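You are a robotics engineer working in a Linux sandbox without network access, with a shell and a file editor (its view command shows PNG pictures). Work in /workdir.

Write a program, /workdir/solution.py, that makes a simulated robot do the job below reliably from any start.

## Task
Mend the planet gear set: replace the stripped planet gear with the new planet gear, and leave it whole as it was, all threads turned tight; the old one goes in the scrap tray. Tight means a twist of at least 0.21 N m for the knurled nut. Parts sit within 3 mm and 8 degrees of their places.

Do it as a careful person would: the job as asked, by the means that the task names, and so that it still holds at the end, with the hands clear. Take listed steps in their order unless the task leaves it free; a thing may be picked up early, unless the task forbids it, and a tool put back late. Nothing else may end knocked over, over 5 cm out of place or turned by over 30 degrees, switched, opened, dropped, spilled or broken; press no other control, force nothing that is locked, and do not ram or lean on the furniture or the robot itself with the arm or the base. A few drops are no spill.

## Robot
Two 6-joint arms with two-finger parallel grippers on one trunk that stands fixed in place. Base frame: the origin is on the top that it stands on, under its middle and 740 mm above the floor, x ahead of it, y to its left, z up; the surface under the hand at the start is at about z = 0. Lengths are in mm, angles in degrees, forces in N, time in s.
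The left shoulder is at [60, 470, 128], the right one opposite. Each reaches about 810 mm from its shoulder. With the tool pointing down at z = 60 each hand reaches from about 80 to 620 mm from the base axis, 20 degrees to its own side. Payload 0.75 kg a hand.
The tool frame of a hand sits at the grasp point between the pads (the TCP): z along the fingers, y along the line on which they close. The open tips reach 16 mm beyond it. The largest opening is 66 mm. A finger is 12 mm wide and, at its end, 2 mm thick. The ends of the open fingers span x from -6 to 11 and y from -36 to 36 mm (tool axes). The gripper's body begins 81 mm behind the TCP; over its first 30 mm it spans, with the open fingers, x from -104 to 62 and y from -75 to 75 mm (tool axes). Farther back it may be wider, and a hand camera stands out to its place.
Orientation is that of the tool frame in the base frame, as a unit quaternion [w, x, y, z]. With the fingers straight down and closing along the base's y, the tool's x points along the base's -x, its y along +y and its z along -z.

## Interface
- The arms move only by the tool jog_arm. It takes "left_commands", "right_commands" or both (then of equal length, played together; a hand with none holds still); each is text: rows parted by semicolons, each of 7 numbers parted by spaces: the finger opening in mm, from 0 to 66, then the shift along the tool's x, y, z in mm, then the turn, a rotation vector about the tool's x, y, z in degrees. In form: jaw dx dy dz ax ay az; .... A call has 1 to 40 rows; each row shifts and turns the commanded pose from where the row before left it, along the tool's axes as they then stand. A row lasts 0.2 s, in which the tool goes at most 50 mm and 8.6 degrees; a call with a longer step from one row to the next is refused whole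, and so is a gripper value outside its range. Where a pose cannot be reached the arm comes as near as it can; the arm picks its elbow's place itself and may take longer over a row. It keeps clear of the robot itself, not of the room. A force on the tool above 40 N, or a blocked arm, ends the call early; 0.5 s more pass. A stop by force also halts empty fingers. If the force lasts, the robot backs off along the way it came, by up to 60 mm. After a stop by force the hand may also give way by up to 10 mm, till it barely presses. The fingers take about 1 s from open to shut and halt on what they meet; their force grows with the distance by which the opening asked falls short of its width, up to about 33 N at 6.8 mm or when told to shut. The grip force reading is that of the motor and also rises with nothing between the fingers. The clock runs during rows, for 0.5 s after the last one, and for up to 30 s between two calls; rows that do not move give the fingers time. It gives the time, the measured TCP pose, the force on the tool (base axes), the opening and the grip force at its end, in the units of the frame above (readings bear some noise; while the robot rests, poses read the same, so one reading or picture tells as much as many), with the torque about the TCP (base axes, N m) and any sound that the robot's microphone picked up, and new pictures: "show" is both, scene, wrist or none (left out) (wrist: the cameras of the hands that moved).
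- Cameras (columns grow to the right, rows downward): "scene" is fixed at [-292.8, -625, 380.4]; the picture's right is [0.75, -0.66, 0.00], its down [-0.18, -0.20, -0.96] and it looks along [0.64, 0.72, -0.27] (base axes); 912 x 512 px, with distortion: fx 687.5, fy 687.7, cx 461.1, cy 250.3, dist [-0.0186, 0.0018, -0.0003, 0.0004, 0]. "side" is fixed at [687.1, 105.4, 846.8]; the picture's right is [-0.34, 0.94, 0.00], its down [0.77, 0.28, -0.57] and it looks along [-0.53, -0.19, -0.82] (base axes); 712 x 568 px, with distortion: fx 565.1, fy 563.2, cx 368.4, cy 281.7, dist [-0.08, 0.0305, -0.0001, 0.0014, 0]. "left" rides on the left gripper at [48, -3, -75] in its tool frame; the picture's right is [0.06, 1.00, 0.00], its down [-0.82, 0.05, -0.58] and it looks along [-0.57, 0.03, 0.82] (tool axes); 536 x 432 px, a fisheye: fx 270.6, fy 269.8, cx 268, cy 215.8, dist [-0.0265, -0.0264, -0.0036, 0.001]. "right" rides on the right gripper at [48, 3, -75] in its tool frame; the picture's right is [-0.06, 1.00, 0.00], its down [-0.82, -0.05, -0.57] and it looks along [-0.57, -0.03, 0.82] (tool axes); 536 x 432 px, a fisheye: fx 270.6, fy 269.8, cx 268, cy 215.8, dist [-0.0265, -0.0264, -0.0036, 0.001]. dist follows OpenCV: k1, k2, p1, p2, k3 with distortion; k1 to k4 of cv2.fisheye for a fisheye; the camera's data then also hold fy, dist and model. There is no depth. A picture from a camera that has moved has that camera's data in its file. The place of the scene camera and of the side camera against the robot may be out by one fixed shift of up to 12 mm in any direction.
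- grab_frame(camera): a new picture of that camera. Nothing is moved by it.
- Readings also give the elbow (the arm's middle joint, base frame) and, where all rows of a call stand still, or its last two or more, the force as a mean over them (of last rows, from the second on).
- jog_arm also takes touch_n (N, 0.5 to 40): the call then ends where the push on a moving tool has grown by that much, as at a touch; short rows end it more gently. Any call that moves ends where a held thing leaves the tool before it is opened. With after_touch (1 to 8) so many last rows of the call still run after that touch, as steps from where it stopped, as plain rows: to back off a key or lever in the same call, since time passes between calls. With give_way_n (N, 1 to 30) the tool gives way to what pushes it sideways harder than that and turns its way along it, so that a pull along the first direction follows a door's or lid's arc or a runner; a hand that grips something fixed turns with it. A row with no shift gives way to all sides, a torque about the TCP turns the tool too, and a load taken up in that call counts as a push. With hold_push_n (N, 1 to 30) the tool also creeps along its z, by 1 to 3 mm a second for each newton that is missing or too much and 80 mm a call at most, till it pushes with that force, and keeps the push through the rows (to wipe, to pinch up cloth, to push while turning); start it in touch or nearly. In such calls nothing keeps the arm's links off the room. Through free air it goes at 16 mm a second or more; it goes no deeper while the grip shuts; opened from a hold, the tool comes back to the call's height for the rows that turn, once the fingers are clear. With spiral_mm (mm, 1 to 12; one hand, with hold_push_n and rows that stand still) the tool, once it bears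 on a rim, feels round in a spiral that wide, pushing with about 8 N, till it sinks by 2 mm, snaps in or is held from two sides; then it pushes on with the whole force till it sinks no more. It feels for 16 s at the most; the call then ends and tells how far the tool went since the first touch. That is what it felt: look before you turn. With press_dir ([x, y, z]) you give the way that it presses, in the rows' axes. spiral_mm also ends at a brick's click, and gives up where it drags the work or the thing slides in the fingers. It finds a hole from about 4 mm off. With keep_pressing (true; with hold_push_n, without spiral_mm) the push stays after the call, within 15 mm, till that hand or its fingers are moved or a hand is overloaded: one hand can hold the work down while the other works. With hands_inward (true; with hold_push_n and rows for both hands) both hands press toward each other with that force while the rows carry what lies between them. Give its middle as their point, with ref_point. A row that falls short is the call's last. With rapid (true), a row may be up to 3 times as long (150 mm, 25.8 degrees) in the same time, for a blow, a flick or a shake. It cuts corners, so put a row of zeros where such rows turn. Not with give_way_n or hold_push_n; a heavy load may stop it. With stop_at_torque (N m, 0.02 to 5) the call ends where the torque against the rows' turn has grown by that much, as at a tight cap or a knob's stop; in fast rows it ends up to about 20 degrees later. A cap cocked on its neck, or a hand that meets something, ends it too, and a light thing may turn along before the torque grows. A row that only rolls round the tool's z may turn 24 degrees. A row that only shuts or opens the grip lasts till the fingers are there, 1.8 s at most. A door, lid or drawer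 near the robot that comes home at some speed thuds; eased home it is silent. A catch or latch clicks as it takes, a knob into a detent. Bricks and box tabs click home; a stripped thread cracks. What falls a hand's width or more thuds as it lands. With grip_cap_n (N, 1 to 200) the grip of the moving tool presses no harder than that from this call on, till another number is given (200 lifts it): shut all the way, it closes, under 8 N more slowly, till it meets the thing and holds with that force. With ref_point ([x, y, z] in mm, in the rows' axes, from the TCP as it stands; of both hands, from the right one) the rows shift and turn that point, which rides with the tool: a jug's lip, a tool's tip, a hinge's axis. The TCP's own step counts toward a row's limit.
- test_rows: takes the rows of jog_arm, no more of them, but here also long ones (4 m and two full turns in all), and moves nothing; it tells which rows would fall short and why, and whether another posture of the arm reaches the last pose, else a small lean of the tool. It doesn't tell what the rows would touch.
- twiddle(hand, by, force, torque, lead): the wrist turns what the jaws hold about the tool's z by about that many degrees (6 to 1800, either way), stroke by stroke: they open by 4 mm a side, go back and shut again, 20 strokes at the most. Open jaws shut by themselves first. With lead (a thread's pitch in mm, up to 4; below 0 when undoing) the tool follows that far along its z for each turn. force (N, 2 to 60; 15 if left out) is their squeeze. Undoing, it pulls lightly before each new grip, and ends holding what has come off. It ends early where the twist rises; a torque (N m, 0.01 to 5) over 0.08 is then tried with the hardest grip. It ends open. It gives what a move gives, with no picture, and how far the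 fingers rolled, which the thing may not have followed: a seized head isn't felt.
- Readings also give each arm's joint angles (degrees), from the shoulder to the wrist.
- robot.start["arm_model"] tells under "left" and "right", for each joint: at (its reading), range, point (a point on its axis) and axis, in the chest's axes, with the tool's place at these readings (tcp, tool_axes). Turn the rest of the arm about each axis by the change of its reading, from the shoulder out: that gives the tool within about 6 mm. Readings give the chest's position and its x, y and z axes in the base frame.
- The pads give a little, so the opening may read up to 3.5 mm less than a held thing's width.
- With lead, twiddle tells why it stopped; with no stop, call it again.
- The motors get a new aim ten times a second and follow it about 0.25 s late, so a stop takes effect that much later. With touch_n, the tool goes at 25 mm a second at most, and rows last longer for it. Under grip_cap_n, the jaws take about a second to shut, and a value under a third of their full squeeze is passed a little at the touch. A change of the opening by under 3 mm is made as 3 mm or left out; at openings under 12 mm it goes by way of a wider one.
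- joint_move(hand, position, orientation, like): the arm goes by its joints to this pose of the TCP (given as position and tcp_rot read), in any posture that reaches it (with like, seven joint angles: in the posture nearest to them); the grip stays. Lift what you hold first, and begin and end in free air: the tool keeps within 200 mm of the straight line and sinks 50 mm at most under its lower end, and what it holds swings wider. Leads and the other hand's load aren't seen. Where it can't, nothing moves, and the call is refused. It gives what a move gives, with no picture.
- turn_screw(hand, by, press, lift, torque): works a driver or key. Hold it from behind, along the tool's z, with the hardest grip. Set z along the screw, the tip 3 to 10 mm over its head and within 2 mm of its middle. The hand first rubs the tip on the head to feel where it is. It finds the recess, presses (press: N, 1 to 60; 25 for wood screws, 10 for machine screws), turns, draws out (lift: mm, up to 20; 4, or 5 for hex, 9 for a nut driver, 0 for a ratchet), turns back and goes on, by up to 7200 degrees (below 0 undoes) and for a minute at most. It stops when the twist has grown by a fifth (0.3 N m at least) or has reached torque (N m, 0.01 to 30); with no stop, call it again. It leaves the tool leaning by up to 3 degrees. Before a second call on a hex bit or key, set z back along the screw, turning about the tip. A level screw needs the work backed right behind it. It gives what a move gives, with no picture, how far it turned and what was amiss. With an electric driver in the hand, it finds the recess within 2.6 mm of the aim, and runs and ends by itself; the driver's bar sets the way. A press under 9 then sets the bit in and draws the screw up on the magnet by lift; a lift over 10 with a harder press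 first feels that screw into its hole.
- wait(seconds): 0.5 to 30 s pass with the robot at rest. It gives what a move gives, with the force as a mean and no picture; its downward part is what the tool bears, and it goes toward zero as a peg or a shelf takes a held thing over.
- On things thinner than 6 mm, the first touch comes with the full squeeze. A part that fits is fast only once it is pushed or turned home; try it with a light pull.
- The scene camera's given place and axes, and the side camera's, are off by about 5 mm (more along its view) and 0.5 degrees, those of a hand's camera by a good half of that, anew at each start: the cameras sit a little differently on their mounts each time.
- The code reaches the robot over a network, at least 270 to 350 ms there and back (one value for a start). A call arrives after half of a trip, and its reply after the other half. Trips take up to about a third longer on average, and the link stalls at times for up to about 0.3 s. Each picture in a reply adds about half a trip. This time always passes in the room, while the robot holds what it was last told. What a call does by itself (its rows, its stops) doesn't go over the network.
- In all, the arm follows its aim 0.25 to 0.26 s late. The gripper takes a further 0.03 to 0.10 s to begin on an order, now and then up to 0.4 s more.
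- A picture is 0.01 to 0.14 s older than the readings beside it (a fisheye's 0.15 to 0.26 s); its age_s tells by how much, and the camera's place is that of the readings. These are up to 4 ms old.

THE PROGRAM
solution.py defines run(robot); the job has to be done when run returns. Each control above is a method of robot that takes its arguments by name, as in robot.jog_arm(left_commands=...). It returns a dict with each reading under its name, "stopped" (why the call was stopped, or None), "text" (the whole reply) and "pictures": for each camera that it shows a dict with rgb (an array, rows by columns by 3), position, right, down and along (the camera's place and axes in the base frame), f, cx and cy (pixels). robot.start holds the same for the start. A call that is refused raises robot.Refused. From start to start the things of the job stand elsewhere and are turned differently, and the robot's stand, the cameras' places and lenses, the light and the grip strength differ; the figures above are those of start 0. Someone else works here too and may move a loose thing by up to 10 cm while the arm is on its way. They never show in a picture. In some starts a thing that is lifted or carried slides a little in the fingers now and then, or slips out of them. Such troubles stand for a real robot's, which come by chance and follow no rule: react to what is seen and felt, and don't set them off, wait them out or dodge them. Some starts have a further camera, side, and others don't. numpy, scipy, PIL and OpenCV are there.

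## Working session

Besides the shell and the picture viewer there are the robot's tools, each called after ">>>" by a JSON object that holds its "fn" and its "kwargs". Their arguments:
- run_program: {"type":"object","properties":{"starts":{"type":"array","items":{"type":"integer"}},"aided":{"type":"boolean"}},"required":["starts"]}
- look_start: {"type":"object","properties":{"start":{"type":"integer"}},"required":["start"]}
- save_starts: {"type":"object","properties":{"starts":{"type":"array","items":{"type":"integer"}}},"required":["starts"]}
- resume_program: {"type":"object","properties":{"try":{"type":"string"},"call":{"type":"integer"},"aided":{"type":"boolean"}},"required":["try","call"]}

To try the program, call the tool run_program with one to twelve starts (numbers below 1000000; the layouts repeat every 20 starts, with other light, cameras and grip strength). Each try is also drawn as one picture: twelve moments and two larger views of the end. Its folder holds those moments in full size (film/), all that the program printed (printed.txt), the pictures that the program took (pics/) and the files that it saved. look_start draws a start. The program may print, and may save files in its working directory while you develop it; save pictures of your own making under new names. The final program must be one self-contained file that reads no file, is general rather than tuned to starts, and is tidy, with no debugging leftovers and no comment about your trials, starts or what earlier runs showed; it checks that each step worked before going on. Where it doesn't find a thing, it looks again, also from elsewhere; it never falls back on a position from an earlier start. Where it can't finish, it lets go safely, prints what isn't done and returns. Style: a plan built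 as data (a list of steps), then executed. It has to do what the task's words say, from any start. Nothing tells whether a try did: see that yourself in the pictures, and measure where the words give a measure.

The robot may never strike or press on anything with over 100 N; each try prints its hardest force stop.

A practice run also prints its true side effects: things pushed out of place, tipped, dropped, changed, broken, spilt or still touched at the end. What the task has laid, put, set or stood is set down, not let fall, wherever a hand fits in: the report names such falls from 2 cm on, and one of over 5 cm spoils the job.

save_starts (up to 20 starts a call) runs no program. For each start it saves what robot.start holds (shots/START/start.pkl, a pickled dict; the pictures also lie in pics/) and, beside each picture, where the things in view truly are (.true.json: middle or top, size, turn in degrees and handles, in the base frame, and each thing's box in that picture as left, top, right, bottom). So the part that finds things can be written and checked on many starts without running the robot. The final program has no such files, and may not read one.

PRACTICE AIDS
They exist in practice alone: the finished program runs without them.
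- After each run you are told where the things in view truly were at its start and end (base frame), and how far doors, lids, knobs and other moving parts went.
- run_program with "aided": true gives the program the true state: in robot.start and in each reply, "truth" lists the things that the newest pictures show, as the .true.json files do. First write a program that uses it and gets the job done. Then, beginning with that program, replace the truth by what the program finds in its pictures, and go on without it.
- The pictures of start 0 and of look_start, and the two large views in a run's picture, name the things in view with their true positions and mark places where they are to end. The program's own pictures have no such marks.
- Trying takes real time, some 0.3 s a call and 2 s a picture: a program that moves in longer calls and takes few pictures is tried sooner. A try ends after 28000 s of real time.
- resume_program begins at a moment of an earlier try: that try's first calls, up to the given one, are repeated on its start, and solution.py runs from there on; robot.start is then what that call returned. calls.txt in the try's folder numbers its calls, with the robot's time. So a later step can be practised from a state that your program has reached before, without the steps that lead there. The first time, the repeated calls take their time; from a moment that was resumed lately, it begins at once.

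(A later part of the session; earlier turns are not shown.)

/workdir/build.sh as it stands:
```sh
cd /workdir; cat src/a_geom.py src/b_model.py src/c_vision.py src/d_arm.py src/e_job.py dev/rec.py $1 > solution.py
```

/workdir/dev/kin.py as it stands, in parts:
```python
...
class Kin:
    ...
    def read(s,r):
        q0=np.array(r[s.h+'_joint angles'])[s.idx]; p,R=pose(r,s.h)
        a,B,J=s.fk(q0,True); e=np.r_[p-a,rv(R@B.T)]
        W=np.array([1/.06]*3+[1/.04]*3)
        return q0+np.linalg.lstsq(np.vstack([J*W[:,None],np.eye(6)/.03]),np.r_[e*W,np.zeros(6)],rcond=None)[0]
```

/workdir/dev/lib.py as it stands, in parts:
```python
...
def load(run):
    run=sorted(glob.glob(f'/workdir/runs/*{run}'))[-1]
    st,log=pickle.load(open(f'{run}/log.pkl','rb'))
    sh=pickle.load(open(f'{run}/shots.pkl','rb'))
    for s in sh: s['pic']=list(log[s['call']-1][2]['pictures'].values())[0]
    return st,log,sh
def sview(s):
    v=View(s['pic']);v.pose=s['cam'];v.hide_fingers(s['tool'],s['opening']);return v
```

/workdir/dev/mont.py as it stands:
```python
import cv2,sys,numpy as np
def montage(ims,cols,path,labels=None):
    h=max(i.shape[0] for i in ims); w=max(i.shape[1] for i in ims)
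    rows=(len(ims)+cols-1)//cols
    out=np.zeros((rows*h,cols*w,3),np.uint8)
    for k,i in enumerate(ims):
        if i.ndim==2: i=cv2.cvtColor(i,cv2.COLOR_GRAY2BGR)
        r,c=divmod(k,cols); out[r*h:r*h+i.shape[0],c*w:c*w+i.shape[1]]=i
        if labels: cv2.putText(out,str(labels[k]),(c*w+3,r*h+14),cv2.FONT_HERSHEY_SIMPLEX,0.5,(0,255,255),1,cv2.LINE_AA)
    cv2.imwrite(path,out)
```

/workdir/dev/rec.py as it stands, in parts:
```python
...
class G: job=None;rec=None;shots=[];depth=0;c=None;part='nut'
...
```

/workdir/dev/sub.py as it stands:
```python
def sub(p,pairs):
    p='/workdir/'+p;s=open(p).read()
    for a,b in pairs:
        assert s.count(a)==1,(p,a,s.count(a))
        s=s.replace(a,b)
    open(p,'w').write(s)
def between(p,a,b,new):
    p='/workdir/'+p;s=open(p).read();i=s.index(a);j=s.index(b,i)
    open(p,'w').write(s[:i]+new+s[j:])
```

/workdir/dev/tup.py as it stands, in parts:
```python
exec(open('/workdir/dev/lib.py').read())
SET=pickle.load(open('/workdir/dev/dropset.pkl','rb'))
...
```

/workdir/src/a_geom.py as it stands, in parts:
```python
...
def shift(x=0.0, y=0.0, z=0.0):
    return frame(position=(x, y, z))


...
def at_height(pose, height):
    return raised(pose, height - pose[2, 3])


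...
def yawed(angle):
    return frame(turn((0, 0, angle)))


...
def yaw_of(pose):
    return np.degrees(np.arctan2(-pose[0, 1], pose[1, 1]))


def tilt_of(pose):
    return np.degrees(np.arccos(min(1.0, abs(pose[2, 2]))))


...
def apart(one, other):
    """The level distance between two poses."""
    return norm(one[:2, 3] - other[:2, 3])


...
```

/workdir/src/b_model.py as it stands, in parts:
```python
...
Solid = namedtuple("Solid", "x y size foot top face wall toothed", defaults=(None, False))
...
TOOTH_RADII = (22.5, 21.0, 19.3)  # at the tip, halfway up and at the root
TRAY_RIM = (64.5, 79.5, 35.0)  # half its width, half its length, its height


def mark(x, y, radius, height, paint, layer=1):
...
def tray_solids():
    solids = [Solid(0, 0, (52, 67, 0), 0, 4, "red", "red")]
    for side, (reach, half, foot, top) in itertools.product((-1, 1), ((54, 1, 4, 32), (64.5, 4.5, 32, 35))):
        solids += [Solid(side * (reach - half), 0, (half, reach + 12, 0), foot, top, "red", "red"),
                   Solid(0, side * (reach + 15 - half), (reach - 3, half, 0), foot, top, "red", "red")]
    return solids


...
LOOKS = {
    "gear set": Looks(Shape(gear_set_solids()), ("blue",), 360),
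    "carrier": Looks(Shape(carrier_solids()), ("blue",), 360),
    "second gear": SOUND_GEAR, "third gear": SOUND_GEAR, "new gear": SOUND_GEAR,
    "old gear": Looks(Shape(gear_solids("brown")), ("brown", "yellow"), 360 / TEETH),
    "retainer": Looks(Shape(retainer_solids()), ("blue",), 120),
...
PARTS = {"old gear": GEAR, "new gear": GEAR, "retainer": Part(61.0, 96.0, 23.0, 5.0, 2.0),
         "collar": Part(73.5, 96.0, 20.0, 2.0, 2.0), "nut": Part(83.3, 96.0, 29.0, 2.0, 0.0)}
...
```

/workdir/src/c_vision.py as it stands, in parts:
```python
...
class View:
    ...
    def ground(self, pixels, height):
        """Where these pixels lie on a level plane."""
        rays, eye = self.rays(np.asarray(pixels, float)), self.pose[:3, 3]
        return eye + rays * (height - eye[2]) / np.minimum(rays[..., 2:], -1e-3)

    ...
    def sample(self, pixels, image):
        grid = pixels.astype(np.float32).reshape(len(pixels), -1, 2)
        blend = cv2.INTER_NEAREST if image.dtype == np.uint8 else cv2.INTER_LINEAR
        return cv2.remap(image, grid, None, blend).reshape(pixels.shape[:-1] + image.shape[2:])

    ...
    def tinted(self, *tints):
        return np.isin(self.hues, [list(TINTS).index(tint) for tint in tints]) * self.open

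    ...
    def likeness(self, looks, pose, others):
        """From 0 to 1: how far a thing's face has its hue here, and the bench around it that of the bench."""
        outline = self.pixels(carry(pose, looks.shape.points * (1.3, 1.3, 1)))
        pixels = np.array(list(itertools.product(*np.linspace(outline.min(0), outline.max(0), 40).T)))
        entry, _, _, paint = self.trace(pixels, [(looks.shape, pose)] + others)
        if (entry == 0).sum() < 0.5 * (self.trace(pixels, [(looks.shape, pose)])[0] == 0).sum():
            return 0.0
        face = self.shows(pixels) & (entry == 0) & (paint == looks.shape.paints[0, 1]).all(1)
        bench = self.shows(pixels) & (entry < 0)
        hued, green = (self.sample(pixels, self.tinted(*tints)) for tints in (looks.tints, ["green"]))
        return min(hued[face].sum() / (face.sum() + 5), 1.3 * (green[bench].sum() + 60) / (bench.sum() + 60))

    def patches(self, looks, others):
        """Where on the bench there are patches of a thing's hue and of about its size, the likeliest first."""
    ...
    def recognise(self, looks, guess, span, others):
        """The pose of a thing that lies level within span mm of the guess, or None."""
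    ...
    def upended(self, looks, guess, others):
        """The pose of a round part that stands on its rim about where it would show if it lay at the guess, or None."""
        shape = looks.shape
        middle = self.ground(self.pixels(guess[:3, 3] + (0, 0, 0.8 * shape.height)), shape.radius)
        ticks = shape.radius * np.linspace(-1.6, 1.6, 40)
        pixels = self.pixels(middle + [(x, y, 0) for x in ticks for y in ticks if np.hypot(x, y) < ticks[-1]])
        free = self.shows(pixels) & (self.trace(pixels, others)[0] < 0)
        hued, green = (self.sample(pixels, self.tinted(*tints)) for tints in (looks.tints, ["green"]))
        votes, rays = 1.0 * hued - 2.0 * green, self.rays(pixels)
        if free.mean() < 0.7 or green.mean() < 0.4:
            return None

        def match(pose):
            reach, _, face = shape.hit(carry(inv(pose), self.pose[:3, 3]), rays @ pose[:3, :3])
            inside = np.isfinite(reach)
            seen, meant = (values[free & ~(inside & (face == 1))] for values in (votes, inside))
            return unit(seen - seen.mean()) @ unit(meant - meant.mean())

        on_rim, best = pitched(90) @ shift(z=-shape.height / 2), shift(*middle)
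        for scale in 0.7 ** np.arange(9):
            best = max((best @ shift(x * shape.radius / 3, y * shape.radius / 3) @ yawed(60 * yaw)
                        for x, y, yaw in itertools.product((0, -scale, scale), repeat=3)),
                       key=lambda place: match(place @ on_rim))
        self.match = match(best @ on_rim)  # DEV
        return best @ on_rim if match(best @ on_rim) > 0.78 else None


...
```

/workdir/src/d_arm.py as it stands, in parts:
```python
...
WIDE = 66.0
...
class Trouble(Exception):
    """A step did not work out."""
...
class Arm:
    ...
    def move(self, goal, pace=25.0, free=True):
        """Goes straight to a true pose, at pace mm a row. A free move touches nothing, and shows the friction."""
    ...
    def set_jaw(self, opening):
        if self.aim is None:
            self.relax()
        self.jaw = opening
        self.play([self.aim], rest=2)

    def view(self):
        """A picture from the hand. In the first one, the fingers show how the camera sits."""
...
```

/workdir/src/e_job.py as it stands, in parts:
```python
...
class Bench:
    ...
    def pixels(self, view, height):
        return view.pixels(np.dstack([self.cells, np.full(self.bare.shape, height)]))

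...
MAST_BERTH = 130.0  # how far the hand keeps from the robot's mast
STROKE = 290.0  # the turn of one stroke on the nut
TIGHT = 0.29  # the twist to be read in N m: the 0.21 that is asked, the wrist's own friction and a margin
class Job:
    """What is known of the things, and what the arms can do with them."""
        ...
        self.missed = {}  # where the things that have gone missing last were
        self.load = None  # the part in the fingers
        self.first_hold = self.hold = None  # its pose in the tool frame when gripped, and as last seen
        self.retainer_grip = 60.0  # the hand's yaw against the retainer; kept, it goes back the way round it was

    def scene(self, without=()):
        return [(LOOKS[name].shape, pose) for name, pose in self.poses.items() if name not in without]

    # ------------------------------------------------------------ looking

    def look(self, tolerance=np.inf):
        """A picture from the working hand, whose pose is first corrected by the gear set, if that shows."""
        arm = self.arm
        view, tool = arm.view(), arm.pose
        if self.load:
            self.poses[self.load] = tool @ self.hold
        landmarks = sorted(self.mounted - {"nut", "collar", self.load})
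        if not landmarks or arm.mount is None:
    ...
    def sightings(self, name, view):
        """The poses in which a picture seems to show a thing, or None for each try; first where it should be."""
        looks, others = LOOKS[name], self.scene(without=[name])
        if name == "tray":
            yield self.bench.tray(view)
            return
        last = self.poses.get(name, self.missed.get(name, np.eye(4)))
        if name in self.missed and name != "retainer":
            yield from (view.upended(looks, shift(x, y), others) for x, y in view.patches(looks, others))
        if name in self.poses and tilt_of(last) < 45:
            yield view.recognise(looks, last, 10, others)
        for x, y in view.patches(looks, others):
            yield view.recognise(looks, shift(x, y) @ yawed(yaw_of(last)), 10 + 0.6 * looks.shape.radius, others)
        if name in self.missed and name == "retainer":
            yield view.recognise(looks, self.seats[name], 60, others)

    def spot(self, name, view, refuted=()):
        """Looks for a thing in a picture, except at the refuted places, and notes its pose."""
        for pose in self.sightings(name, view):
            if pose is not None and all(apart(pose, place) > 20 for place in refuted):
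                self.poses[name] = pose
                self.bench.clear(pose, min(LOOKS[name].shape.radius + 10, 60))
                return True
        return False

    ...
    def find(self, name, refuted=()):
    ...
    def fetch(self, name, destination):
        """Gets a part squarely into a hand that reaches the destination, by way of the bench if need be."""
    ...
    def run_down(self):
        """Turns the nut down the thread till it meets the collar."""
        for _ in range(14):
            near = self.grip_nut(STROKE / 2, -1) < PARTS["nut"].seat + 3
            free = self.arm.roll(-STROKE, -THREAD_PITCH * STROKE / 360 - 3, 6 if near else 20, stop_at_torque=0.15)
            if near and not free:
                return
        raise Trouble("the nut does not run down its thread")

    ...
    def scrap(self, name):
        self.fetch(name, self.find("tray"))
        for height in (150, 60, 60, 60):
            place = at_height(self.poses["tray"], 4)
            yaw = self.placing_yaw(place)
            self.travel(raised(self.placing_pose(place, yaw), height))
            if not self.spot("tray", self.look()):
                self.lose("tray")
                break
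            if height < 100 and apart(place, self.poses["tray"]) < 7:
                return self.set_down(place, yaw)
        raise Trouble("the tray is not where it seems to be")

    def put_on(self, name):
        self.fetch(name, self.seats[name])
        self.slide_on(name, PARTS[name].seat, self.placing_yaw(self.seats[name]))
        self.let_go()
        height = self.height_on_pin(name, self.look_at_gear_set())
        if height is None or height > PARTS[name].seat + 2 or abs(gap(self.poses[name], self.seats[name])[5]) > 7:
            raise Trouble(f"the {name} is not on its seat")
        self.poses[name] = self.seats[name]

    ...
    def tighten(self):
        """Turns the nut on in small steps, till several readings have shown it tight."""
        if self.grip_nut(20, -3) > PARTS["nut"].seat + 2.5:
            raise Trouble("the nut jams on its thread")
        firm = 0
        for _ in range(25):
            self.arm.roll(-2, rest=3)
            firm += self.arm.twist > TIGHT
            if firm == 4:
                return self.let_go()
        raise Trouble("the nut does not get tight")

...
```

```bash
cd /workdir && awk '$1>=290 && $1<=330' runs/022_start66/trace.txt | cut -c1-170 | head -40; echo; grep -h "onpin collar" runs/0{13,22}_*/trace.txt | awk '{gsub(/[\[\]]/," "); print $7}' | sort -n | tr '\n' ' '; echo; for p in "nut" "retainer"; do grep -h "onpin $p True" runs/0{13,22}_*/trace.txt | grep -E "f(8[34]|61)" | awk '{gsub(/[\[\]]/," "); print $7}' | sort -n | uniq -c | awk '{printf "%s:%s ", $2,$1}'; echo; done; grep -h "onpin new gear" runs/0{13,22}_*/trace.txt | awk '{gsub(/[\[\]]/," "); print $8}' | sort -n | tr '\n' ' '
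```

```text
290   push r[ -0.4 2.2 107.9] y92 t0.7 o19.4 g32 F[-1. -2. 13.] q-0.02 miss [-1.9 -0.1 8. ] T[ 1. 1. 95.] y-90 t17 f88
291   push r[ -0.4 2.1 107.7] y88 t0.8 o19.4 g33 F[ 1. -0. 14.] q-0.02 miss [ 1.1 -0.2 7.9] T[ 1. 1. 95.] y-94 t17 f87
292   push r[ -0.5 2.4 107.7] y94 t0.3 o19.4 g33 F[ -3. -10. 8.] q-0.03 miss [-0.5 -1.4 7.8] T[ 0. 1. 95.] y-88 t16 f87
293   push r[ -0.4 2.5 107.1] y86 t0.7 o19.4 g33 F[ 2. 4. 17.] q-0.00 miss [-0.4 1.7 7.2] T[ 1. 1. 95.] y-96 t15 f87
294   push r[ -0.4 1.7 125.1] y86 t0.7 o19.4 g33 F[ 1. 0. -6.] q-0.02 miss [-0. -0.8 -1. ] T[ 0. 0. 113.] y-96 t15 f105
295   look [ 0.1 -0.3 -0.1 0.1 -0. 0. ] 0.84 536
295   load [ 0. 0. -0.1 0. 0.1 -0. ] [ -0.4 -0.1 107.1] 0.65 11 T[ 0. 0. 113.] y-96 t15 f105
296   move r[ 0.3 1. 120.5] y90 t0.0 o19.4 g33 F[ -2. -13. -2.] q0.02 miss [ 0.3 -0.7 0.6] T[ 1. 0. 108.] y-92 t15 f101
297   look [-0. 0. 0. 0.1 0. -0. ] 0.83 514
297   load [ 0. -0.1 -0.1 -0. 0.1 0. ] [ 0.4 -0.7 102.7] 0.59 10 T[ 1. 0. 108.] y-92 t15 f101
298   move r[ 0.4 1.3 114.9] y90 t0.4 o19.4 g32 F[1. 1. 4.] q0.02 miss [ 0.4 -0.4 -1. ] T[ 1. 0. 103.] y-92 t15 f95
299   push r[ -0.3 2. 107.3] y90 t0.5 o19.4 g33 F[0. 2. 6.] q-0.01 miss [-0.2 0.3 2.1] T[ 0. 1. 95.] y-92 t15 f87
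300   push r[ -0.3 2. 107. ] y90 t0.7 o19.4 g33 F[ 2. 3. 17.] q-0.01 miss [-0.2 0.3 7.4] T[ 0. 1. 95.] y-92 t14 f87
301   push r[ -0.3 2. 106.8] y92 t0.7 o19.4 g33 F[-2. -4. 8.] q-0.06 miss [-1.7 0.3 7.2] T[ 0. 1. 95.] y-90 t14 f87
302   push r[ -0.3 2.2 106.5] y88 t0.6 o19.4 g33 F[-0. -2. 8.] q-0.01 miss [1.3 0.5 6.9] T[ 0. 1. 94.] y-94 t14 f87
303   push r[ -0.6 2.3 106.4] y94 t0.5 o19.7 g34 F[ -3. -11. 5.] q-0.05 miss [-0.5 -0.9 6.8] T[ 0. 1. 94.] y-89 t13 f87
304   push r[ -0.2 2.1 106. ] y86 t0.7 o19.7 g33 F[-0. 2. 11.] q-0.00 miss [-0.1 1.9 6.4] T[ 1. 1. 94.] y-96 t13 f87
305   push r[ -0.1 2.2 126.9] y86 t0.9 o19.7 g33 F[ 1. 0. -5.] q-0.01 miss [0.1 0.1 1.1] T[ 0. 1. 115.] y-96 t13 f108
306   look [ 0. -0.2 -0. -0. 0. 0. ] 0.83 531
306   load [-0.1 -0.1 -0. -0. 0.1 0. ] [ -0.2 0.6 109. ] 0.59 10 T[ 0. 1. 115.] y-96 t13 f108
307   move r[ 0. 1.9 121.8] y90 t0.3 o19.7 g33 F[-1. -6. -0.] q0.02 miss [0.1 0.2 1.9] T[ 1. 0. 110.] y-93 t13 f102
308   look [ 0.1 0.1 -0. 0.1 -0. -0. ] 0.83 519
308   load [-0.1 0. -0.1 0. 0.2 -0. ] [ 0.1 0.4 103.9] 0.65 11 T[ 1. 0. 110.] y-93 t13 f102
309   move r[ -0.5 0.7 116.4] y90 t0.2 o19.7 g33 F[-0. -1. 1.] q-0.03 miss [-0.5 -0.9 0.6] T[ 0. -1. 104.] y-93 t13 f97
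310   push r[ -0.2 2. 106.3] y90 t0.5 o19.7 g33 F[-0. 2. 4.] q-0.01 miss [-0.2 0.4 1.1] T[ 1. 0. 94.] y-93 t13 f87
311   push r[ -0.2 1.9 106.1] y90 t0.9 o19.7 g33 F[-1. -0. 8.] q0.01 miss [-0.2 0.3 6.5] T[ 1. 0. 94.] y-93 t12 f87
312   push r[ -0.2 1.9 106. ] y92 t0.7 o19.7 g33 F[-3. -8. 6.] q-0.01 miss [-1.7 0.3 6.4] T[ 1. 0. 94.] y-91 t12 f87
313   push r[ -0.2 2.2 105.6] y88 t0.7 o19.7 g33 F[1. 1. 7.] q0.01 miss [1.3 0.6 6.1] T[ 1. 0. 94.] y-95 t12 f87
314   push r[ -0.4 2.3 105.5] y94 t0.4 o19.7 g33 F[ -2. -16. 5.] q-0.07 miss [-0.4 -0.8 6. ] T[ 1. 0. 94.] y-90 t12 f87
315   push r[ -0.2 1.9 103.8] y86 t0.7 o19.7 g33 F[ 2. 7. 12.] q-0.02 miss [-0.2 1.8 4.2] T[ 0. 0. 92.] y-98 t10 f85
316   push r[ -0.1 1.5 102.6] y90 t0.7 o19.7 g33 F[ 1. 0. 12.] q-0.01 miss [-0.1 -0.1 8.6] T[ 0. 0. 91.] y-94 t8 f84
317   push r[ 0.1 1.7 100.7] y92 t0.9 o19.7 g34 F[-2. -0. 9.] q0.01 miss [-1.5 0.1 6.7] T[ 1. 0. 89.] y-92 t8 f83
318   push r[-0.1 1.8 98. ] y88 t0.7 o19.7 g33 F[-0. -6. 4.] q-0.00 miss [1.4 0.2 4.1] T[ 0. 0. 87.] y-96 t8 f80
319   push r[-0.3 1.9 95.7] y90 t0.8 o19.7 g33 F[-0. -1. 10.] q-0.05 miss [-0.3 0.3 7.4] T[ 0. 0. 84.] y-95 t7 f78
320   push r[-0.1 1.9 94.7] y92 t0.7 o19.7 g34 F[ -3. -12. 5.] q-0.01 miss [-1.6 0.3 6.4] T[ 0. 0. 83.] y-92 t6 f77
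321   push r[-0.7 1.6 91.2] y88 t0.6 o19.7 g33 F[ 0. -2. 3.] q-0.01 miss [0.8 0. 2.9] T[ 0. 0. 80.] y-96 t7 f73
323  jaw 34 r[-0.4 2.1 91. ] y88 t0.8 o33.7 g0 F[1. 9. 1.] q0.01 T[ 0. 0. 79.] y-96 t0 f74
324  move r[ -0.6 2.4 123. ] y88 t0.8 o33.7 g0 F[ 0. 0. -5.] q-0.03 miss [-0.2 0.2 -0.1] 
325  look [ 0. -0. 0.1 0. -0. -0. ] 0.81 596
325  onpin collar True [ 0. -0.2 1.4 0.1 -0.2 -0. ] 0.80 28 l0.62 T[ 0. 0. 79.] y-96 t0 f74

-0.8 -0.6 -0.5 -0.4 -0.4 -0.3 -0.2 -0.1 -0.1 -0.1 -0. -0. 0. 0. 0. 0.1 0.1 0.1 0.2 0.2 0.2 0.2 0.2 0.2 0.2 0.3 0.3 0.3 0.3 0.5 0.5 0.5 0.5 0.6 0.6 0.6 0.7 0.7 1.1 1.2 1.2 1.2 1.2 1.3 1.4 1.8 1.8 2.3 
0.6:2 0.7:1 0.8:2 0.9:13 1.:13 1.1:18 1.2:7 1.3:9 1.4:6 1.5:3 1.6:1 1.7:3 1.8:8 1.9:3 2.:1 2.1:2 
-0.9:1 -0.7:1 -0.6:1 -0.5:1 -0.4:3 -0.3:1 -0.:3 0.:2 0.1:3 0.2:3 0.3:4 0.4:7 0.5:3 0.6:7 0.7:5 0.8:2 0.9:2 1.:2 2.1:1 2.2:1 2.3:1 6.1:1 7.1:1 7.8:1 10.3:1 
-0.1 0. 0. 0. 0.4 0.4 0.5 0.5 0.5 0.5 0.6 0.6 0.6 0.7 0.7 0.8 0.8 0.8 0.8 0.9 1. 1.5 
```

```bash
cd /workdir && grep -l "left the tool" runs/*/trace.txt | while read f; do echo "== $f"; grep -h "TROUBLE.*left the tool" $f | awk '{k=$1; if(k!=p)print; p=k}' | sed 's/stopped in row/row/; s/: the held thing.*measured one//' | cut -c1-200; tail -1 $(dirname $f)/printed.txt | cut -c1-60; done; ls runs | sed 's/_start/ /' | awk '{a[$1]=a[$1]" "$2} END{for(k in a)print k,a[k]}' | sort
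```

```text
== runs/012_start34/trace.txt
316   TROUBLE slide_on row 8 (left hand) l[-115.1 32.5 90.1] y-60 t0.2 o0.0 g24 F[ 0. 1. -2.] q-0.01 T[-114. 29. 6.] y82 t0 f0
Not done: start the nut on its thread; turn the nut tight; t
== runs/013_start49/trace.txt
145   TROUBLE pick_up row 6 (right hand) r[ 0.8 0.7 121. ] y59 t0.1 o0.0 g26 F[-1. 4. 0.] q0.00 T[ 8. 3. 67.] y-66 t0 f61
Not done: take the retainer off; put the stripped gear in th
== runs/013_start53/trace.txt
315   TROUBLE slide_on row 8 (left hand) l[ 0.8 113.1 95. ] y-60 t0.2 o0.0 g27 F[-0. 0. -1.] q0.03 T[ 5. 117. 6.] y-7 t0 f0
The gear set is mended.
== runs/013_start57/trace.txt
91   TROUBLE lay_down row 18 (left hand) l[-107.4 39.5 120.5] y5 t0.2 o0.0 g23 F[-2. 5. -3.] q-0.01 T[-97. 42. 6.] y-11 t0 f0
The gear set is mended.
== runs/022_start75/trace.txt
274   TROUBLE slide_on row 26 (right hand) r[ 8.9 -29.6 125.1] y179 t0.4 o0.0 g23 F[-1. -3. -2.] q-0.02 T[-138. -135. 15.] y-170 t90 f-4
The gear set is mended.
002  19
003  0 13 15
004  13
005  13
006  13
007  13
008  13
009  0 13 2 4
010  4
011  0 4
012  21 23 25 27 29 30 31 32 34 36 39 4
013  40 41 42 46 48 49 50 53 54 55 57 58
014  0 1 12 13 14 16 17 19 3 4 5 7
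015  0
016  7
017  7
018  3
019  7
020  5
021  49
022  60 63 64 66 69 72 73 74 75 76 78 79
```

```bash
cd /workdir && python - <<'E'
exec(open('dev/sub.py').read())
sub('src/b_model.py',[("""TRAY_RIM = (64.5, 79.5, 35.0)  # half its width, half its length, its height
""","""TRAY_RIM = (64.5, 79.5, 35.0)  # half its width, half its length, its height
TRAY_FLOOR = (52.0, 67.0, 4.0)
"""),
("""Solid(0, 0, (52, 67, 0), 0, 4, "red", "red")""","""Solid(0, 0, (*TRAY_FLOOR[:2], 0), 0, TRAY_FLOOR[2], "red", "red")""")])
sub('src/e_job.py',[("""        for x, y in view.patches(looks, others):
            yield view.recognise(looks, shift(x, y) @ yawed(yaw_of(last)), 10 + 0.6 * looks.shape.radius, others)
""","""        for x, y in view.patches(looks, self.scene(without=[name, "tray"])):
            guess = shift(x, y, TRAY_FLOOR[2] * self.in_tray(shift(x, y))) @ yawed(yaw_of(last))
            yield view.recognise(looks, guess, 10 + 0.6 * looks.shape.radius, others)
"""),
("""    # ------------------------------------------------------------ looking
""","""    def in_tray(self, pose):
        return "tray" in self.poses and (abs((inv(self.poses["tray"]) @ pose)[:2, 3]) < TRAY_FLOOR[:2]).all()

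    # ------------------------------------------------------------ looking
"""),
("""        self.fetch(name, self.find("tray"))
        for height in (150, 60, 60, 60):
            place = at_height(self.poses["tray"], 4)""","""        tray = self.find("tray")
        if self.in_tray(self.find(name)):
            return
        self.fetch(name, tray)
        for height in (150, 60, 60, 60):
            place = at_height(self.poses["tray"], TRAY_FLOOR[2])"""),
("height > PARTS[name].seat + 2 or","height > PARTS[name].seat + SEATED or"),
("""PARTS["nut"].seat + 3
""","""PARTS["nut"].seat + SEATED
"""),
("""PARTS["nut"].seat + 2.5:""","""PARTS["nut"].seat + SEATED:"""),
("""STROKE = 290.0""","""SEATED = 3.3  # how far above its seat a seated part may seem to be
STROKE = 290.0""")])
E
cat > dev/x_tray.py <<'E'

_travel=Job.travel
def travel(j,goal,jaw=None):
    _travel(j,goal,jaw)
    if j.load=='old gear' and j.in_tray(goal) and not hasattr(G,'dropped'):
        G.dropped=1
        rng=np.random.default_rng(int(abs(sum(j.robot.start['left_position']))*10))
        j.arm.move(shift(rng.uniform(-10,10),-rng.uniform(0,70),-20)@goal)
        j.arm.set_jaw(WIDE);j.arm.set_jaw(0)
        raise Trouble('test drop')
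Job.travel=travel
PLAN=PLAN[:5]+PLAN[-1:]
E
sh build.sh dev/x_tray.py
```

```text
(no output)
```

>>> {"fn": "run_program", "kwargs": {"starts": [0,2,4,13,16,19], "aided": true}}

```text
start 0: the program ran to its end; ended at 381 s after 197 calls; force stops 0; side effects: pg gear worn was dropped, not set down; stripped planet gear was let fall 13 cm into its place; picture: runs/023_start0/film.png
truly, at the start (base frame, mm): planet gear middle [334.0, -80.0, 53.0], turned -90.0 degrees; planet gear middle [283.0, -51.0, 53.0], turned -90.0 degrees; planet gear middle [134.0, -170.0, 7.0], turned 123.0 degrees; gear retainer middle [308.0, -80.0, 67.0], turned -90.0 degrees; brass collar middle [300.0, -80.0, 78.0], turned -90.0 degrees; knurled nut middle [300.0, -80.0, 89.0], turned -90.0 degrees; stripped planet gear middle [283.0, -110.0, 53.0], turned -90.0 degrees; scrap scrap tray top [280.0, 150.0, 4.0], turned -90.0 degrees; planet carrier middle [300.0, -80.0, 55.0], turned -90.0 degrees; scrap tray middle [280.0, 150.0, 18.0], turned -90.0 degrees; leaflet middle [590.0, 0.0, 133.0], turned -82.0 degrees
truly, at the end (base frame, mm): planet gear middle [334.0, -80.0, 53.0], turned -90.0 degrees; planet gear middle [283.0, -51.0, 53.0], turned -90.0 degrees; planet gear middle [134.0, -170.0, 7.0], turned 123.0 degrees; gear retainer middle [408.0, -211.0, 7.0], turned -89.0 degrees; brass collar middle [186.0, -79.0, 5.0], turned -75.0 degrees; knurled nut middle [299.0, -195.0, 6.0], turned -76.0 degrees; stripped planet gear middle [286.0, 163.0, 11.0], turned -17.0 degrees; scrap scrap tray top [280.0, 150.0, 4.0], turned -90.0 degrees; scrap tray middle [280.0, 150.0, 18.0], turned -90.0 degrees; planet carrier middle [300.0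, -80.0, 55.0], turned -90.0 degrees
Trouble when trying to put the stripped gear in the scrap tray: test drop
The gear set is mended.

start 2: the program ran to its end; ended at 368 s after 179 calls; force stops 0; side effects: pg gear worn was dropped, not set down; stripped planet gear was let fall 13 cm into its place; picture: runs/023_start2/film.png
truly, at the start (base frame, mm): planet gear middle [184.0, 20.0, 53.0], turned -90.0 degrees; planet gear middle [133.0, 49.0, 53.0], turned -90.0 degrees; planet gear middle [101.0, -199.0, 7.0], turned -79.0 degrees; gear retainer middle [159.0, 20.0, 67.0], turned -90.0 degrees; brass collar middle [150.0, 20.0, 78.0], turned -90.0 degrees; knurled nut middle [150.0, 20.0, 89.0], turned -90.0 degrees; stripped planet gear middle [133.0, -9.0, 53.0], turned -90.0 degrees; scrap scrap tray top [130.0, 250.0, 4.0], turned -90.0 degrees; leaflet middle [392.0, 66.0, 133.0], turned -92.0 degrees; planet carrier middle [150.0, 20.0, 55.0], turned -90.0 degrees; scrap tray middle [130.0, 250.0, 18.0], turned -90.0 degrees
truly, at the end (base frame, mm): planet gear middle [184.0, 19.0, 53.0], turned -90.0 degrees; planet gear middle [133.0, 49.0, 53.0], turned -90.0 degrees; planet gear middle [101.0, -199.0, 7.0], turned -79.0 degrees; gear retainer middle [218.0, -182.0, 7.0], turned -90.0 degrees; brass collar middle [221.0, -88.0, 5.0], turned -106.0 degrees; knurled nut middle [149.0, -97.0, 6.0], turned -68.0 degrees; stripped planet gear middle [130.0, 242.0, 11.0], turned -150.0 degrees; scrap scrap tray top [130.0, 250.0, 4.0], turned -90.0 degrees; scrap tray middle [130.0, 250.0, 18.0], turned -90.0 degrees; leaflet middle [392.0, 66.0, 133.0], turned -92.0 degrees; planet carrier middle [150.0, 20.0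, 55.0], turned -90.0 degrees
Trouble when trying to put the stripped gear in the scrap tray: test drop
The gear set is mended.

start 4: the program ran to its end; ended at 395 s after 206 calls; force stops 0; side effects: pg gear worn was dropped, not set down; stripped planet gear was let fall 13 cm into its place; picture: runs/023_start4/film.png
truly, at the start (base frame, mm): planet gear middle [384.0, -30.0, 53.0], turned -90.0 degrees; planet gear middle [333.0, -1.0, 53.0], turned -90.0 degrees; planet gear middle [356.0, -227.0, 7.0], turned 71.0 degrees; gear retainer middle [358.0, -30.0, 67.0], turned -90.0 degrees; brass collar middle [350.0, -30.0, 78.0], turned -90.0 degrees; knurled nut middle [350.0, -30.0, 89.0], turned -90.0 degrees; stripped planet gear middle [333.0, -60.0, 53.0], turned -90.0 degrees; scrap scrap tray top [330.0, 200.0, 4.0], turned -90.0 degrees; scrap tray middle [330.0, 200.0, 18.0], turned -90.0 degrees; planet carrier middle [350.0, -30.0, 55.0], turned -90.0 degrees; leaflet middle [586.0, -61.0, 133.0], turned -93.0 degrees
truly, at the end (base frame, mm): planet gear middle [384.0, -30.0, 53.0], turned -90.0 degrees; planet gear middle [333.0, -1.0, 53.0], turned -90.0 degrees; planet gear middle [356.0, -227.0, 7.0], turned 71.0 degrees; gear retainer middle [270.0, -152.0, 7.0], turned -90.0 degrees; brass collar middle [241.0, -68.0, 5.0], turned -73.0 degrees; knurled nut middle [351.0, -142.0, 6.0], turned -63.0 degrees; stripped planet gear middle [338.0, 189.0, 11.0], turned -14.0 degrees; scrap scrap tray top [330.0, 200.0, 4.0], turned -90.0 degrees; scrap tray middle [330.0, 200.0, 18.0], turned -90.0 degrees; planet carrier middle [350.0, -30.0, 55.0], turned -90.0 degrees; leaflet middle [586.0, -61.0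, 133.0], turned -93.0 degrees
Trouble when trying to put the stripped gear in the scrap tray: test drop
The gear set is mended.

start 13: the program ran to its end; ended at 1005 s after 351 calls; force stops 0; side effects: pg gear worn was dropped, not set down; stripped planet gear was let fall 11 cm into its place; picture: runs/023_start13/film.png
truly, at the start (base frame, mm): planet gear middle [234.0, -30.0, 53.0], turned -90.0 degrees; planet gear middle [183.0, -1.0, 53.0], turned -90.0 degrees; planet gear middle [266.0, -191.0, 7.0], turned -92.0 degrees; gear retainer middle [208.0, -30.0, 67.0], turned -90.0 degrees; brass collar middle [200.0, -30.0, 78.0], turned -90.0 degrees; knurled nut middle [200.0, -30.0, 89.0], turned -90.0 degrees; stripped planet gear middle [183.0, -59.0, 53.0], turned -90.0 degrees; scrap scrap tray top [180.0, 200.0, 4.0], turned -90.0 degrees; leaflet middle [467.0, -111.0, 133.0], turned -86.0 degrees; planet carrier middle [200.0, -30.0, 55.0], turned -90.0 degrees; scrap tray middle [180.0, 200.0, 18.0], turned -90.0 degrees
truly, at the end (base frame, mm): planet gear middle [234.0, -30.0, 53.0], turned -90.0 degrees; planet gear middle [183.0, -1.0, 53.0], turned -90.0 degrees; planet gear middle [266.0, -191.0, 7.0], turned -92.0 degrees; gear retainer middle [308.0, -107.0, 7.0], turned 30.0 degrees; brass collar middle [132.0, -137.0, 5.0], turned -90.0 degrees; knurled nut middle [199.0, -143.0, 6.0], turned -62.0 degrees; stripped planet gear middle [179.0, 214.0, 26.0], turned -179.0 degrees; scrap scrap tray top [180.0, 200.0, 4.0], turned -90.0 degrees; scrap tray middle [180.0, 200.0, 18.0], turned -90.0 degrees; planet carrier middle [200.0, -30.0, 55.0], turned -90.0 degrees; leaflet middle [467.0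, -111.0, 133.0], turned -86.0 degrees
Trouble when trying to put the stripped gear in the scrap tray: test drop
Trouble when trying to put the stripped gear in the scrap tray: the old gear is nowhere to be seen
Trouble when trying to put the stripped gear in the scrap tray: the old gear is nowhere to be seen
Trouble when trying to put the stripped gear in the scrap tray: the old gear is nowhere to be seen
Trouble when trying to put the stripped gear in the scrap tray: the old gear is nowhere to be seen
Not done: put the stripped gear in the scrap tray; take the hands clear.

start 16: the program ran to its end; ended at 381 s after 177 calls; force stops 0; side effects: pg gear worn was dropped, not set down; stripped planet gear was let fall 11 cm into its place; picture: runs/023_start16/film.png
truly, at the start (base frame, mm): planet gear middle [234.0, 20.0, 53.0], turned -90.0 degrees; planet gear middle [183.0, 49.0, 53.0], turned -90.0 degrees; planet gear middle [227.0, 129.0, 7.0], turned 64.0 degrees; gear retainer middle [209.0, 20.0, 67.0], turned -90.0 degrees; brass collar middle [200.0, 20.0, 78.0], turned -90.0 degrees; knurled nut middle [200.0, 20.0, 89.0], turned -90.0 degrees; stripped planet gear middle [183.0, -9.0, 53.0], turned -90.0 degrees; scrap scrap tray top [180.0, 250.0, 4.0], turned -90.0 degrees; leaflet middle [451.0, -34.0, 133.0], turned -90.0 degrees; planet carrier middle [200.0, 20.0, 55.0], turned -90.0 degrees; scrap tray middle [180.0, 250.0, 18.0], turned -90.0 degrees
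truly, at the end (base frame, mm): planet gear middle [234.0, 20.0, 53.0], turned -90.0 degrees; planet gear middle [183.0, 49.0, 53.0], turned -90.0 degrees; planet gear middle [227.0, 129.0, 7.0], turned 64.0 degrees; gear retainer middle [112.0, -122.0, 7.0], turned -90.0 degrees; brass collar middle [106.0, 111.0, 5.0], turned -90.0 degrees; knurled nut middle [199.0, -95.0, 6.0], turned -82.0 degrees; stripped planet gear middle [173.0, 218.0, 11.0], turned -150.0 degrees; scrap scrap tray top [180.0, 250.0, 4.0], turned -90.0 degrees; scrap tray middle [180.0, 250.0, 18.0], turned -90.0 degrees; planet carrier middle [200.0, 20.0, 55.0], turned -90.0 degrees; leaflet middle [451.0, -34.0, 133.0], turned -90.0 degrees
Trouble when trying to put the stripped gear in the scrap tray: test drop
The gear set is mended.

start 19: the program ran to its end; ended at 396 s after 196 calls; force stops 0; side effects: pg gear worn was dropped, not set down; stripped planet gear was let fall 13 cm into its place; picture: runs/023_start19/film.png
truly, at the start (base frame, mm): planet gear middle [184.0, -80.0, 53.0], turned -90.0 degrees; planet gear middle [133.0, -51.0, 53.0], turned -90.0 degrees; planet gear middle [277.0, -253.0, 7.0], turned 21.0 degrees; gear retainer middle [158.0, -80.0, 67.0], turned -90.0 degrees; brass collar middle [150.0, -80.0, 78.0], turned -90.0 degrees; knurled nut middle [150.0, -80.0, 89.0], turned -90.0 degrees; stripped planet gear middle [133.0, -109.0, 53.0], turned -90.0 degrees; scrap scrap tray top [130.0, 150.0, 4.0], turned -90.0 degrees; leaflet middle [443.0, -140.0, 133.0], turned -85.0 degrees; planet carrier middle [150.0, -80.0, 55.0], turned -90.0 degrees
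truly, at the end (base frame, mm): planet gear middle [184.0, -80.0, 53.0], turned -90.0 degrees; planet gear middle [133.0, -51.0, 53.0], turned -90.0 degrees; planet gear middle [277.0, -253.0, 7.0], turned 21.0 degrees; gear retainer middle [267.0, -170.0, 7.0], turned -90.0 degrees; brass collar middle [264.0, -97.0, 5.0], turned -106.0 degrees; knurled nut middle [150.0, -193.0, 6.0], turned -54.0 degrees; stripped planet gear middle [136.0, 112.0, 11.0], turned -28.0 degrees; scrap scrap tray top [130.0, 150.0, 4.0], turned -90.0 degrees; leaflet middle [443.0, -140.0, 133.0], turned -85.0 degrees; scrap tray middle [130.0, 150.0, 18.0], turned -90.0 degrees; planet carrier middle [150.0, -80.0, 55.0], turned -90.0 degrees
Trouble when trying to put the stripped gear in the scrap tray: test drop
The gear set is mended.
```

```bash
cd /workdir && cat dev/tup.py && python - <<'E'
exec(open('dev/sub.py').read())
sub('src/c_vision.py',[("""        middle = self.ground(self.pixels(guess[:3, 3] + (0, 0, 0.8 * shape.height)), shape.radius)""",
"""        middle = self.ground(self.pixels(guess[:3, 3] + (0, 0, 0.8 * shape.height)), guess[2, 3] + shape.radius)"""),
("""        hued, green = (self.sample(pixels, self.tinted(*tints)) for tints in (looks.tints, ["green"]))
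        votes, rays = 1.0 * hued - 2.0 * green, self.rays(pixels)
        if free.mean() < 0.7 or green.mean() < 0.4:""","""        hued, ground = (self.sample(pixels, self.tinted(*tints)) for tints in (looks.tints, ["green", "red"]))
        votes, rays = 1.0 * hued - 2.0 * ground, self.rays(pixels)
        if free.mean() < 0.7 or ground.mean() < 0.4:""")])
between('src/e_job.py','        last = self.poses.get(name, self.missed','    def spot(','''        last, solid = self.poses.get(name, self.missed.get(name, np.eye(4))), self.scene(without=[name, "tray"])
        guesses = [shift(x, y, TRAY_FLOOR[2] * self.in_tray(shift(x, y))) @ yawed(yaw_of(last))
                   for x, y in view.patches(looks, solid)]
        if name in self.missed and name != "retainer":
            yield from (view.upended(looks, guess, solid) for guess in guesses)
        if name in self.poses and tilt_of(last) < 45:
            yield view.recognise(looks, last, 10, others)
        yield from (view.recognise(looks, guess, 10 + 0.6 * looks.shape.radius, others) for guess in guesses)
        if name in self.missed and name == "retainer":
            yield view.recognise(looks, self.seats[name], 60, others)

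''')
E
cat > dev/tspot.py <<'E'
# replay spot() of a lost part on the recorded shots after a call: run name fromcall [n]
exec(open('/workdir/dev/lib.py').read())
run,name,c0=sys.argv[1],sys.argv[2].replace('_',' '),int(sys.argv[3])
st,log,sh=load(run)
class R: start=st
j=Job(R)
for s in [s for s in sh if s['call']>=c0][:int(sys.argv[4]) if len(sys.argv)>4 else 99]:
    j.poses={k:v for k,v in s['poses'].items() if k!=name};j.seats=s['seats'];j.missed={name:s['tool']};j.mounted=s['mounted']-{name}
    v=sview(s);r=j.spot(name,v)
    print(s['call'],s['tool'][:3,3].round(),r,*([j.poses[name][:3,3].round(1),round(tilt_of(j.poses[name]))] if r else []),round(getattr(v,'match',0),2))
E
grep -m1 TROUBLE runs/023_start13/trace.txt | cut -c1-20; python dev/tspot.py 023_start13 old_gear 178 15; for s in 0 2 4 16 19; do python dev/tspot.py 023_start$s old_gear $(grep -m1 TROUBLE runs/023_start$s/trace.txt | cut -d' ' -f1); done
```

```text
exec(open('/workdir/dev/lib.py').read())
SET=pickle.load(open('/workdir/dev/dropset.pkl','rb'))
for run,name,T,s in SET:
    v=sview(s);L=LOOKS[name];others=[(LOOKS[n].shape,p) for n,p in s['poses'].items() if n!=name]
    out=[];t0=time.time()
    for x,y in v.patches(L,others):
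        v.match=None
        f=v.recognise(L,shift(x,y),10+.6*L.shape.radius,others)
        if f is not None: out.append(f"FLAT{(f[:2,3]-T['centre'][:2]).round()}")
        if name=='retainer': continue
        p=v.upended(L,shift(x,y),others)
        if p is not None: out.append(f"UP{(carry(p,(0,0,L.shape.height/2))-T['centre'])[:2].round(1)} y{wrap(yaw_of(p),180):.0f} m{v.match:.2f}")
        elif v.match: out.append(f"no d{norm(np.subtract((x,y),T['centre'][:2])):.0f} m{v.match:.2f}")
    print(run[9:],name,'t',T['tilt'],f"px{v.pixel_size(np.array(T['centre'])):.2f}",out)
175  TROUBLE scrap t
180 [182. 192. 221.] True [182.5 223.7  26.5] 90 0.97
182 [179. 192. 219.] True [182.5 208.9  26.5] 90 0.96
185 [182. 191. 221.] True [181.6 223.3  26.5] 90 0.98
191 [199. -70. 221.] False 0
193 [198. -71. 218.] True [181.7 205.2  26.5] 90 0.9
195 [201. -70. 224.] True [183.4 205.6  26.5] 90 0.91
198 [ 199. -242.  220.] False 0
200 [ 198. -240.  220.] False 0.23
202 [ 200. -240.  220.] False 0
207 [200.  70. 219.] True [183.1 219.8  26.5] 90 0.94
209 [199.  70. 223.] False 0
211 [200.  71. 217.] False 0.24
214 [200. 241. 220.] True [181.5 224.6  26.5] 90 0.94
216 [200. 239. 220.] True [182.8 224.8  26.5] 90 0.96
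218 [199. 241. 220.] True [182.3 223.5  26.5] 90 0.98
196 [284.  98. 221.] True [286.1 165.9   3.5] 0 0.53
178 [137. 234. 220.] True [136.8 236.2   3.7] 0 0.55
205 [326. 176. 223.] True [327.3 181.4   3.1] 0 0.53
176 [171. 223. 220.] True [170.7 222.9   4.2] 0 0.56
195 [132. 107. 221.] True [133.1 106.4   3.6] 0 0.55
```

```bash
cd /workdir && for d in runs/014_start*; do echo "$d: $(grep -h -- '->' $d/printed.txt | sed 's/ call.*//' | tr '\n' ';')"; done | cut -c10-330; python dev/tup.py | cut -c1-150
```

```text
start0: nut at 52 261 -> T[ 11. -84.   6.] y154 t180 f0;
start1: collar at 34 221 -> T[-43.  -9.  55.] y-126 t90 f40;
start12: nut at 37 143 -> T[-128.  -13.    6.] y-58 t180 f0;
start13: collar at 36 18 -> T[ 34.  10. 108.] y-92 t0 f103;
start14: nut at 48 168 -> T[-241.   17.   15.] y-177 t90 f-4;
start16: retainer at 17 138 -> T[56. 49. 21.] y-62 t58 f-24;
start17: 
start19: collar at 53 162 -> T[-91.  14.   5.] y155 t0 f0;collar at 64 91 -> T[  3. 127.   5.] y-169 t0 f0;collar at 65 59 -> T[ 34. 147.  11.] y-179 t141 f0;
start3: collar at 43 192 -> T[-76.  52.  11.] y35 t90 f-1;
start4: 
start5: old gear at 10 339 -> T[  20. -104.    7.] y-55 t0 f0;old gear at 17 156 -> T[-80.  -5.   7.] y-170 t180 f0;
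start7: collar at 52 26 -> T[ 70. 142.   5.] y146 t0 f0;collar at 52 26 -> T[55. 66. 11.] y154 t90 f-1;
1 collar t 90 px0.90 []
1 collar t 90 px0.91 []
1 collar t 90 px0.91 []
1 collar t 90 px0.56 []
1 collar t 90 px0.56 []
1 collar t 90 px0.56 ['FLAT[-23.  -0.]']
7 collar t 90 px0.84 ['FLAT[-149.   23.]', 'no d152 m0.66']
7 collar t 90 px1.13 ['FLAT[-2. -4.]', 'UP[-1.2 -5.1] y60 m0.90']
7 collar t 90 px1.10 ['UP[-2.  -4.8] y65 m0.88']
7 collar t 90 px1.06 ['UP[-2.  -4.3] y68 m0.88']
7 collar t 90 px0.74 ['UP[-1.9 -4.5] y64 m0.90']
7 collar t 90 px0.73 ['FLAT[-2. -5.]', 'UP[-1.9 -4.7] y64 m0.92']
7 collar t 90 px0.71 ['UP[-2.9 -4.4] y63 m0.90']
19 collar t 141 px1.30 ['no d188 m0.55']
19 collar t 141 px1.22 ['no d189 m0.48']
19 collar t 141 px1.31 ['no d188 m0.53']
19 collar t 141 px1.19 ['no d42 m0.66']
19 collar t 141 px1.09 ['FLAT[-32. -25.]', 'no d42 m0.56']
19 collar t 141 px1.11 ['FLAT[-34. -27.]', 'no d42 m0.52']
19 collar t 141 px1.19 ['no d42 m0.64']
19 collar t 141 px1.11 ['no d42 m0.52']
19 collar t 141 px1.13 ['FLAT[-34. -27.]', 'no d42 m0.51']
19 collar t 141 px0.54 ['FLAT[-33. -25.]', 'no d42 m0.77', 'no d221 m0.19']
19 collar t 141 px1.18 ['FLAT[ 1. -6.]', 'UP[-2.3 -7.8] y-87 m0.78']
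19 collar t 141 px1.13 ['FLAT[-2. -6.]', 'UP[-3. -8.] y-84 m0.79']
19 collar t 141 px1.11 ['FLAT[-2. -7.]', 'UP[ -2.6 -10.4] y-90 m0.88']
19 collar t 141 px0.75 []
19 collar t 141 px0.76 ['FLAT[-1. -4.]', 'UP[-1.9 -8.4] y88 m0.87']
19 collar t 141 px0.76 ['FLAT[-3. -6.]', 'UP[ 0.5 -7.1] y-28 m0.79']
3 collar t 90 px1.13 ['UP[0.1 7.1] y-51 m0.90']
3 collar t 90 px1.11 ['UP[0.5 8. ] y-56 m0.91']
3 collar t 90 px1.07 ['UP[-0.   7.2] y-52 m0.87']
3 collar t 90 px0.74 ['UP[1.3 7.5] y-57 m0.91']
3 collar t 90 px0.74 ['UP[0.2 7.2] y-57 m0.93']
3 collar t 90 px0.73 ['UP[-0.1  7.2] y-49 m0.89']
14 nut t 90 px1.22 []
14 nut t 90 px1.24 []
14 nut t 90 px1.38 []
14 nut t 90 px0.71 ['no d4 m0.74']
14 nut t 90 px1.22 []
14 nut t 90 px1.24 []
14 nut t 90 px1.36 []
14 nut t 90 px1.31 ['no d287 m0.73']
14 nut t 90 px1.52 []
14 nut t 90 px1.28 ['no d259 m0.64', 'UP[ 30.6 271.1] y-42 m0.93']
14 nut t 90 px1.51 []
14 nut t 90 px1.28 ['no d260 m0.63', 'UP[ 30.4 271.1] y-38 m0.91']
14 nut t 90 px1.51 []
14 nut t 90 px1.27 ['no d257 m0.59', 'UP[-9.5  8.1] y42 m1.00']
14 nut t 90 px1.21 []
14 nut t 90 px1.22 []
14 nut t 90 px1.35 []
16 retainer t 58 px1.08 []
16 retainer t 58 px1.14 []
16 retainer t 58 px1.05 []
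16 retainer t 58 px0.70 []
16 retainer t 58 px0.70 []
16 retainer t 58 px0.70 []
0 nut t 180 px1.06 ['FLAT[1. 2.]', 'no d2 m0.62']
0 nut t 180 px1.06 ['FLAT[0. 2.]', 'no d2 m0.56']
0 nut t 180 px1.10 ['FLAT[0. 2.]', 'no d2 m0.67']
0 nut t 180 px0.72 ['FLAT[0. 2.]', 'no d2 m0.58']
0 nut t 180 px0.71 ['FLAT[1. 2.]', 'no d2 m0.65']
0 nut t 180 px0.72 ['FLAT[1. 2.]', 'no d2 m0.64']
5 old gear t 180 px1.09 ['UP[ 91.2 -97.1] y-86 m0.82']
5 old gear t 180 px1.08 ['FLAT[  95. -105.]', 'no d139 m0.59']
5 old gear t 180 px1.16 ['FLAT[  95. -105.]', 'no d140 m0.66']
5 old gear t 180 px1.09 ['UP[ 91.6 -97.7] y-79 m0.81']
5 old gear t 180 px1.09 ['FLAT[  95. -105.]', 'no d139 m0.61']
5 old gear t 180 px1.11 ['FLAT[-5. -6.]']
5 old gear t 180 px1.15 ['FLAT[-5. -6.]']
5 old gear t 180 px1.09 ['FLAT[-5. -6.]']
5 old gear t 180 px0.75 ['FLAT[-5. -6.]']
5 old gear t 180 px0.76 ['FLAT[-5. -6.]']
5 old gear t 180 px0.75 ['FLAT[-5. -6.]']
```

```bash
cd /workdir && cat > dev/tfalseup.py <<'E'
exec(open('/workdir/dev/lib.py').read())
import collections
R=collections.defaultdict(list)
for d in sorted(glob.glob('/workdir/runs/022_*')):
    st,log,sh=load(d.split('/')[-1])
    for s in sh:
        v=None
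        for name in ('nut','collar','new gear'):
            p=s['poses'].get(name)
            if p is None or name in s['mounted'] or s['load']==name: continue
            dist=apart(p,s['tool']);z=s['tool'][2,3]
            kind='hover' if dist<15 and 40<z<70 else 'high' if z>200 else None
            if not kind: continue
            v=v or sview(s);L=LOOKS[name];others=[(LOOKS[n].shape,q) for n,q in s['poses'].items() if n not in(name,'tray')]
            for x,y in v.patches(L,others):
                v.match=0;v.upended(L,shift(x,y),others)
                R[name,kind,'true' if norm(p[:2,3]-(x,y))<25 else 'other'].append(v.match)
for k,v in sorted(R.items()): print(k,len(v),np.sort(v)[::-1][:12])
E
python dev/tfalseup.py; grep -c "spot new gear False" runs/022*/trace.txt | tr '\n' ' '
```

```text
('collar', 'high', 'other') 5 [0.45 0.45 0.41 0.38 0.  ]
('collar', 'high', 'true') 8 [0.93 0.92 0.91 0.88 0.84 0.83 0.   0.  ]
('collar', 'hover', 'other') 12 [1.   0.96 0.91 0.87 0.83 0.78 0.71 0.46 0.45 0.13 0.   0.  ]
('collar', 'hover', 'true') 24 [0.8  0.79 0.79 0.79 0.78 0.78 0.78 0.78 0.78 0.78 0.77 0.77]
('new gear', 'high', 'other') 40 [0.44 0.43 0.37 0.33 0.32 0.   0.   0.   0.   0.   0.   0.  ]
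('new gear', 'high', 'true') 8 [0.92 0.9  0.86 0.85 0.85 0.76 0.   0.  ]
('new gear', 'hover', 'other') 22 [0.76 0.43 0.   0.   0.   0.   0.   0.   0.   0.   0.   0.  ]
('new gear', 'hover', 'true') 24 [0.71 0.7  0.7  0.69 0.69 0.69 0.69 0.68 0.68 0.68 0.68 0.68]
('nut', 'high', 'other') 29 [0.32 0.   0.   0.   0.   0.   0.   0.   0.   0.   0.   0.  ]
('nut', 'high', 'true') 7 [0.95 0.95 0.95 0.94 0.93 0.92 0.92]
('nut', 'hover', 'other') 66 [0.89 0.87 0.53 0.   0.   0.   0.   0.   0.   0.   0.   0.  ]
('nut', 'hover', 'true') 30 [0.98 0.97 0.82 0.82 0.81 0.8  0.8  0.8  0.8  0.8  0.8  0.8 ]
runs/022_start60/trace.txt:0 runs/022_start63/trace.txt:0 runs/022_start64/trace.txt:0 runs/022_start66/trace.txt:1 runs/022_start69/trace.txt:0 runs/022_start72/trace.txt:1 runs/022_start73/trace.txt:0 runs/022_start74/trace.txt:1 runs/022_start75/trace.txt:1 runs/022_start76/trace.txt:0 runs/022_start78/trace.txt:0 runs/022_start79/trace.txt:0 
```

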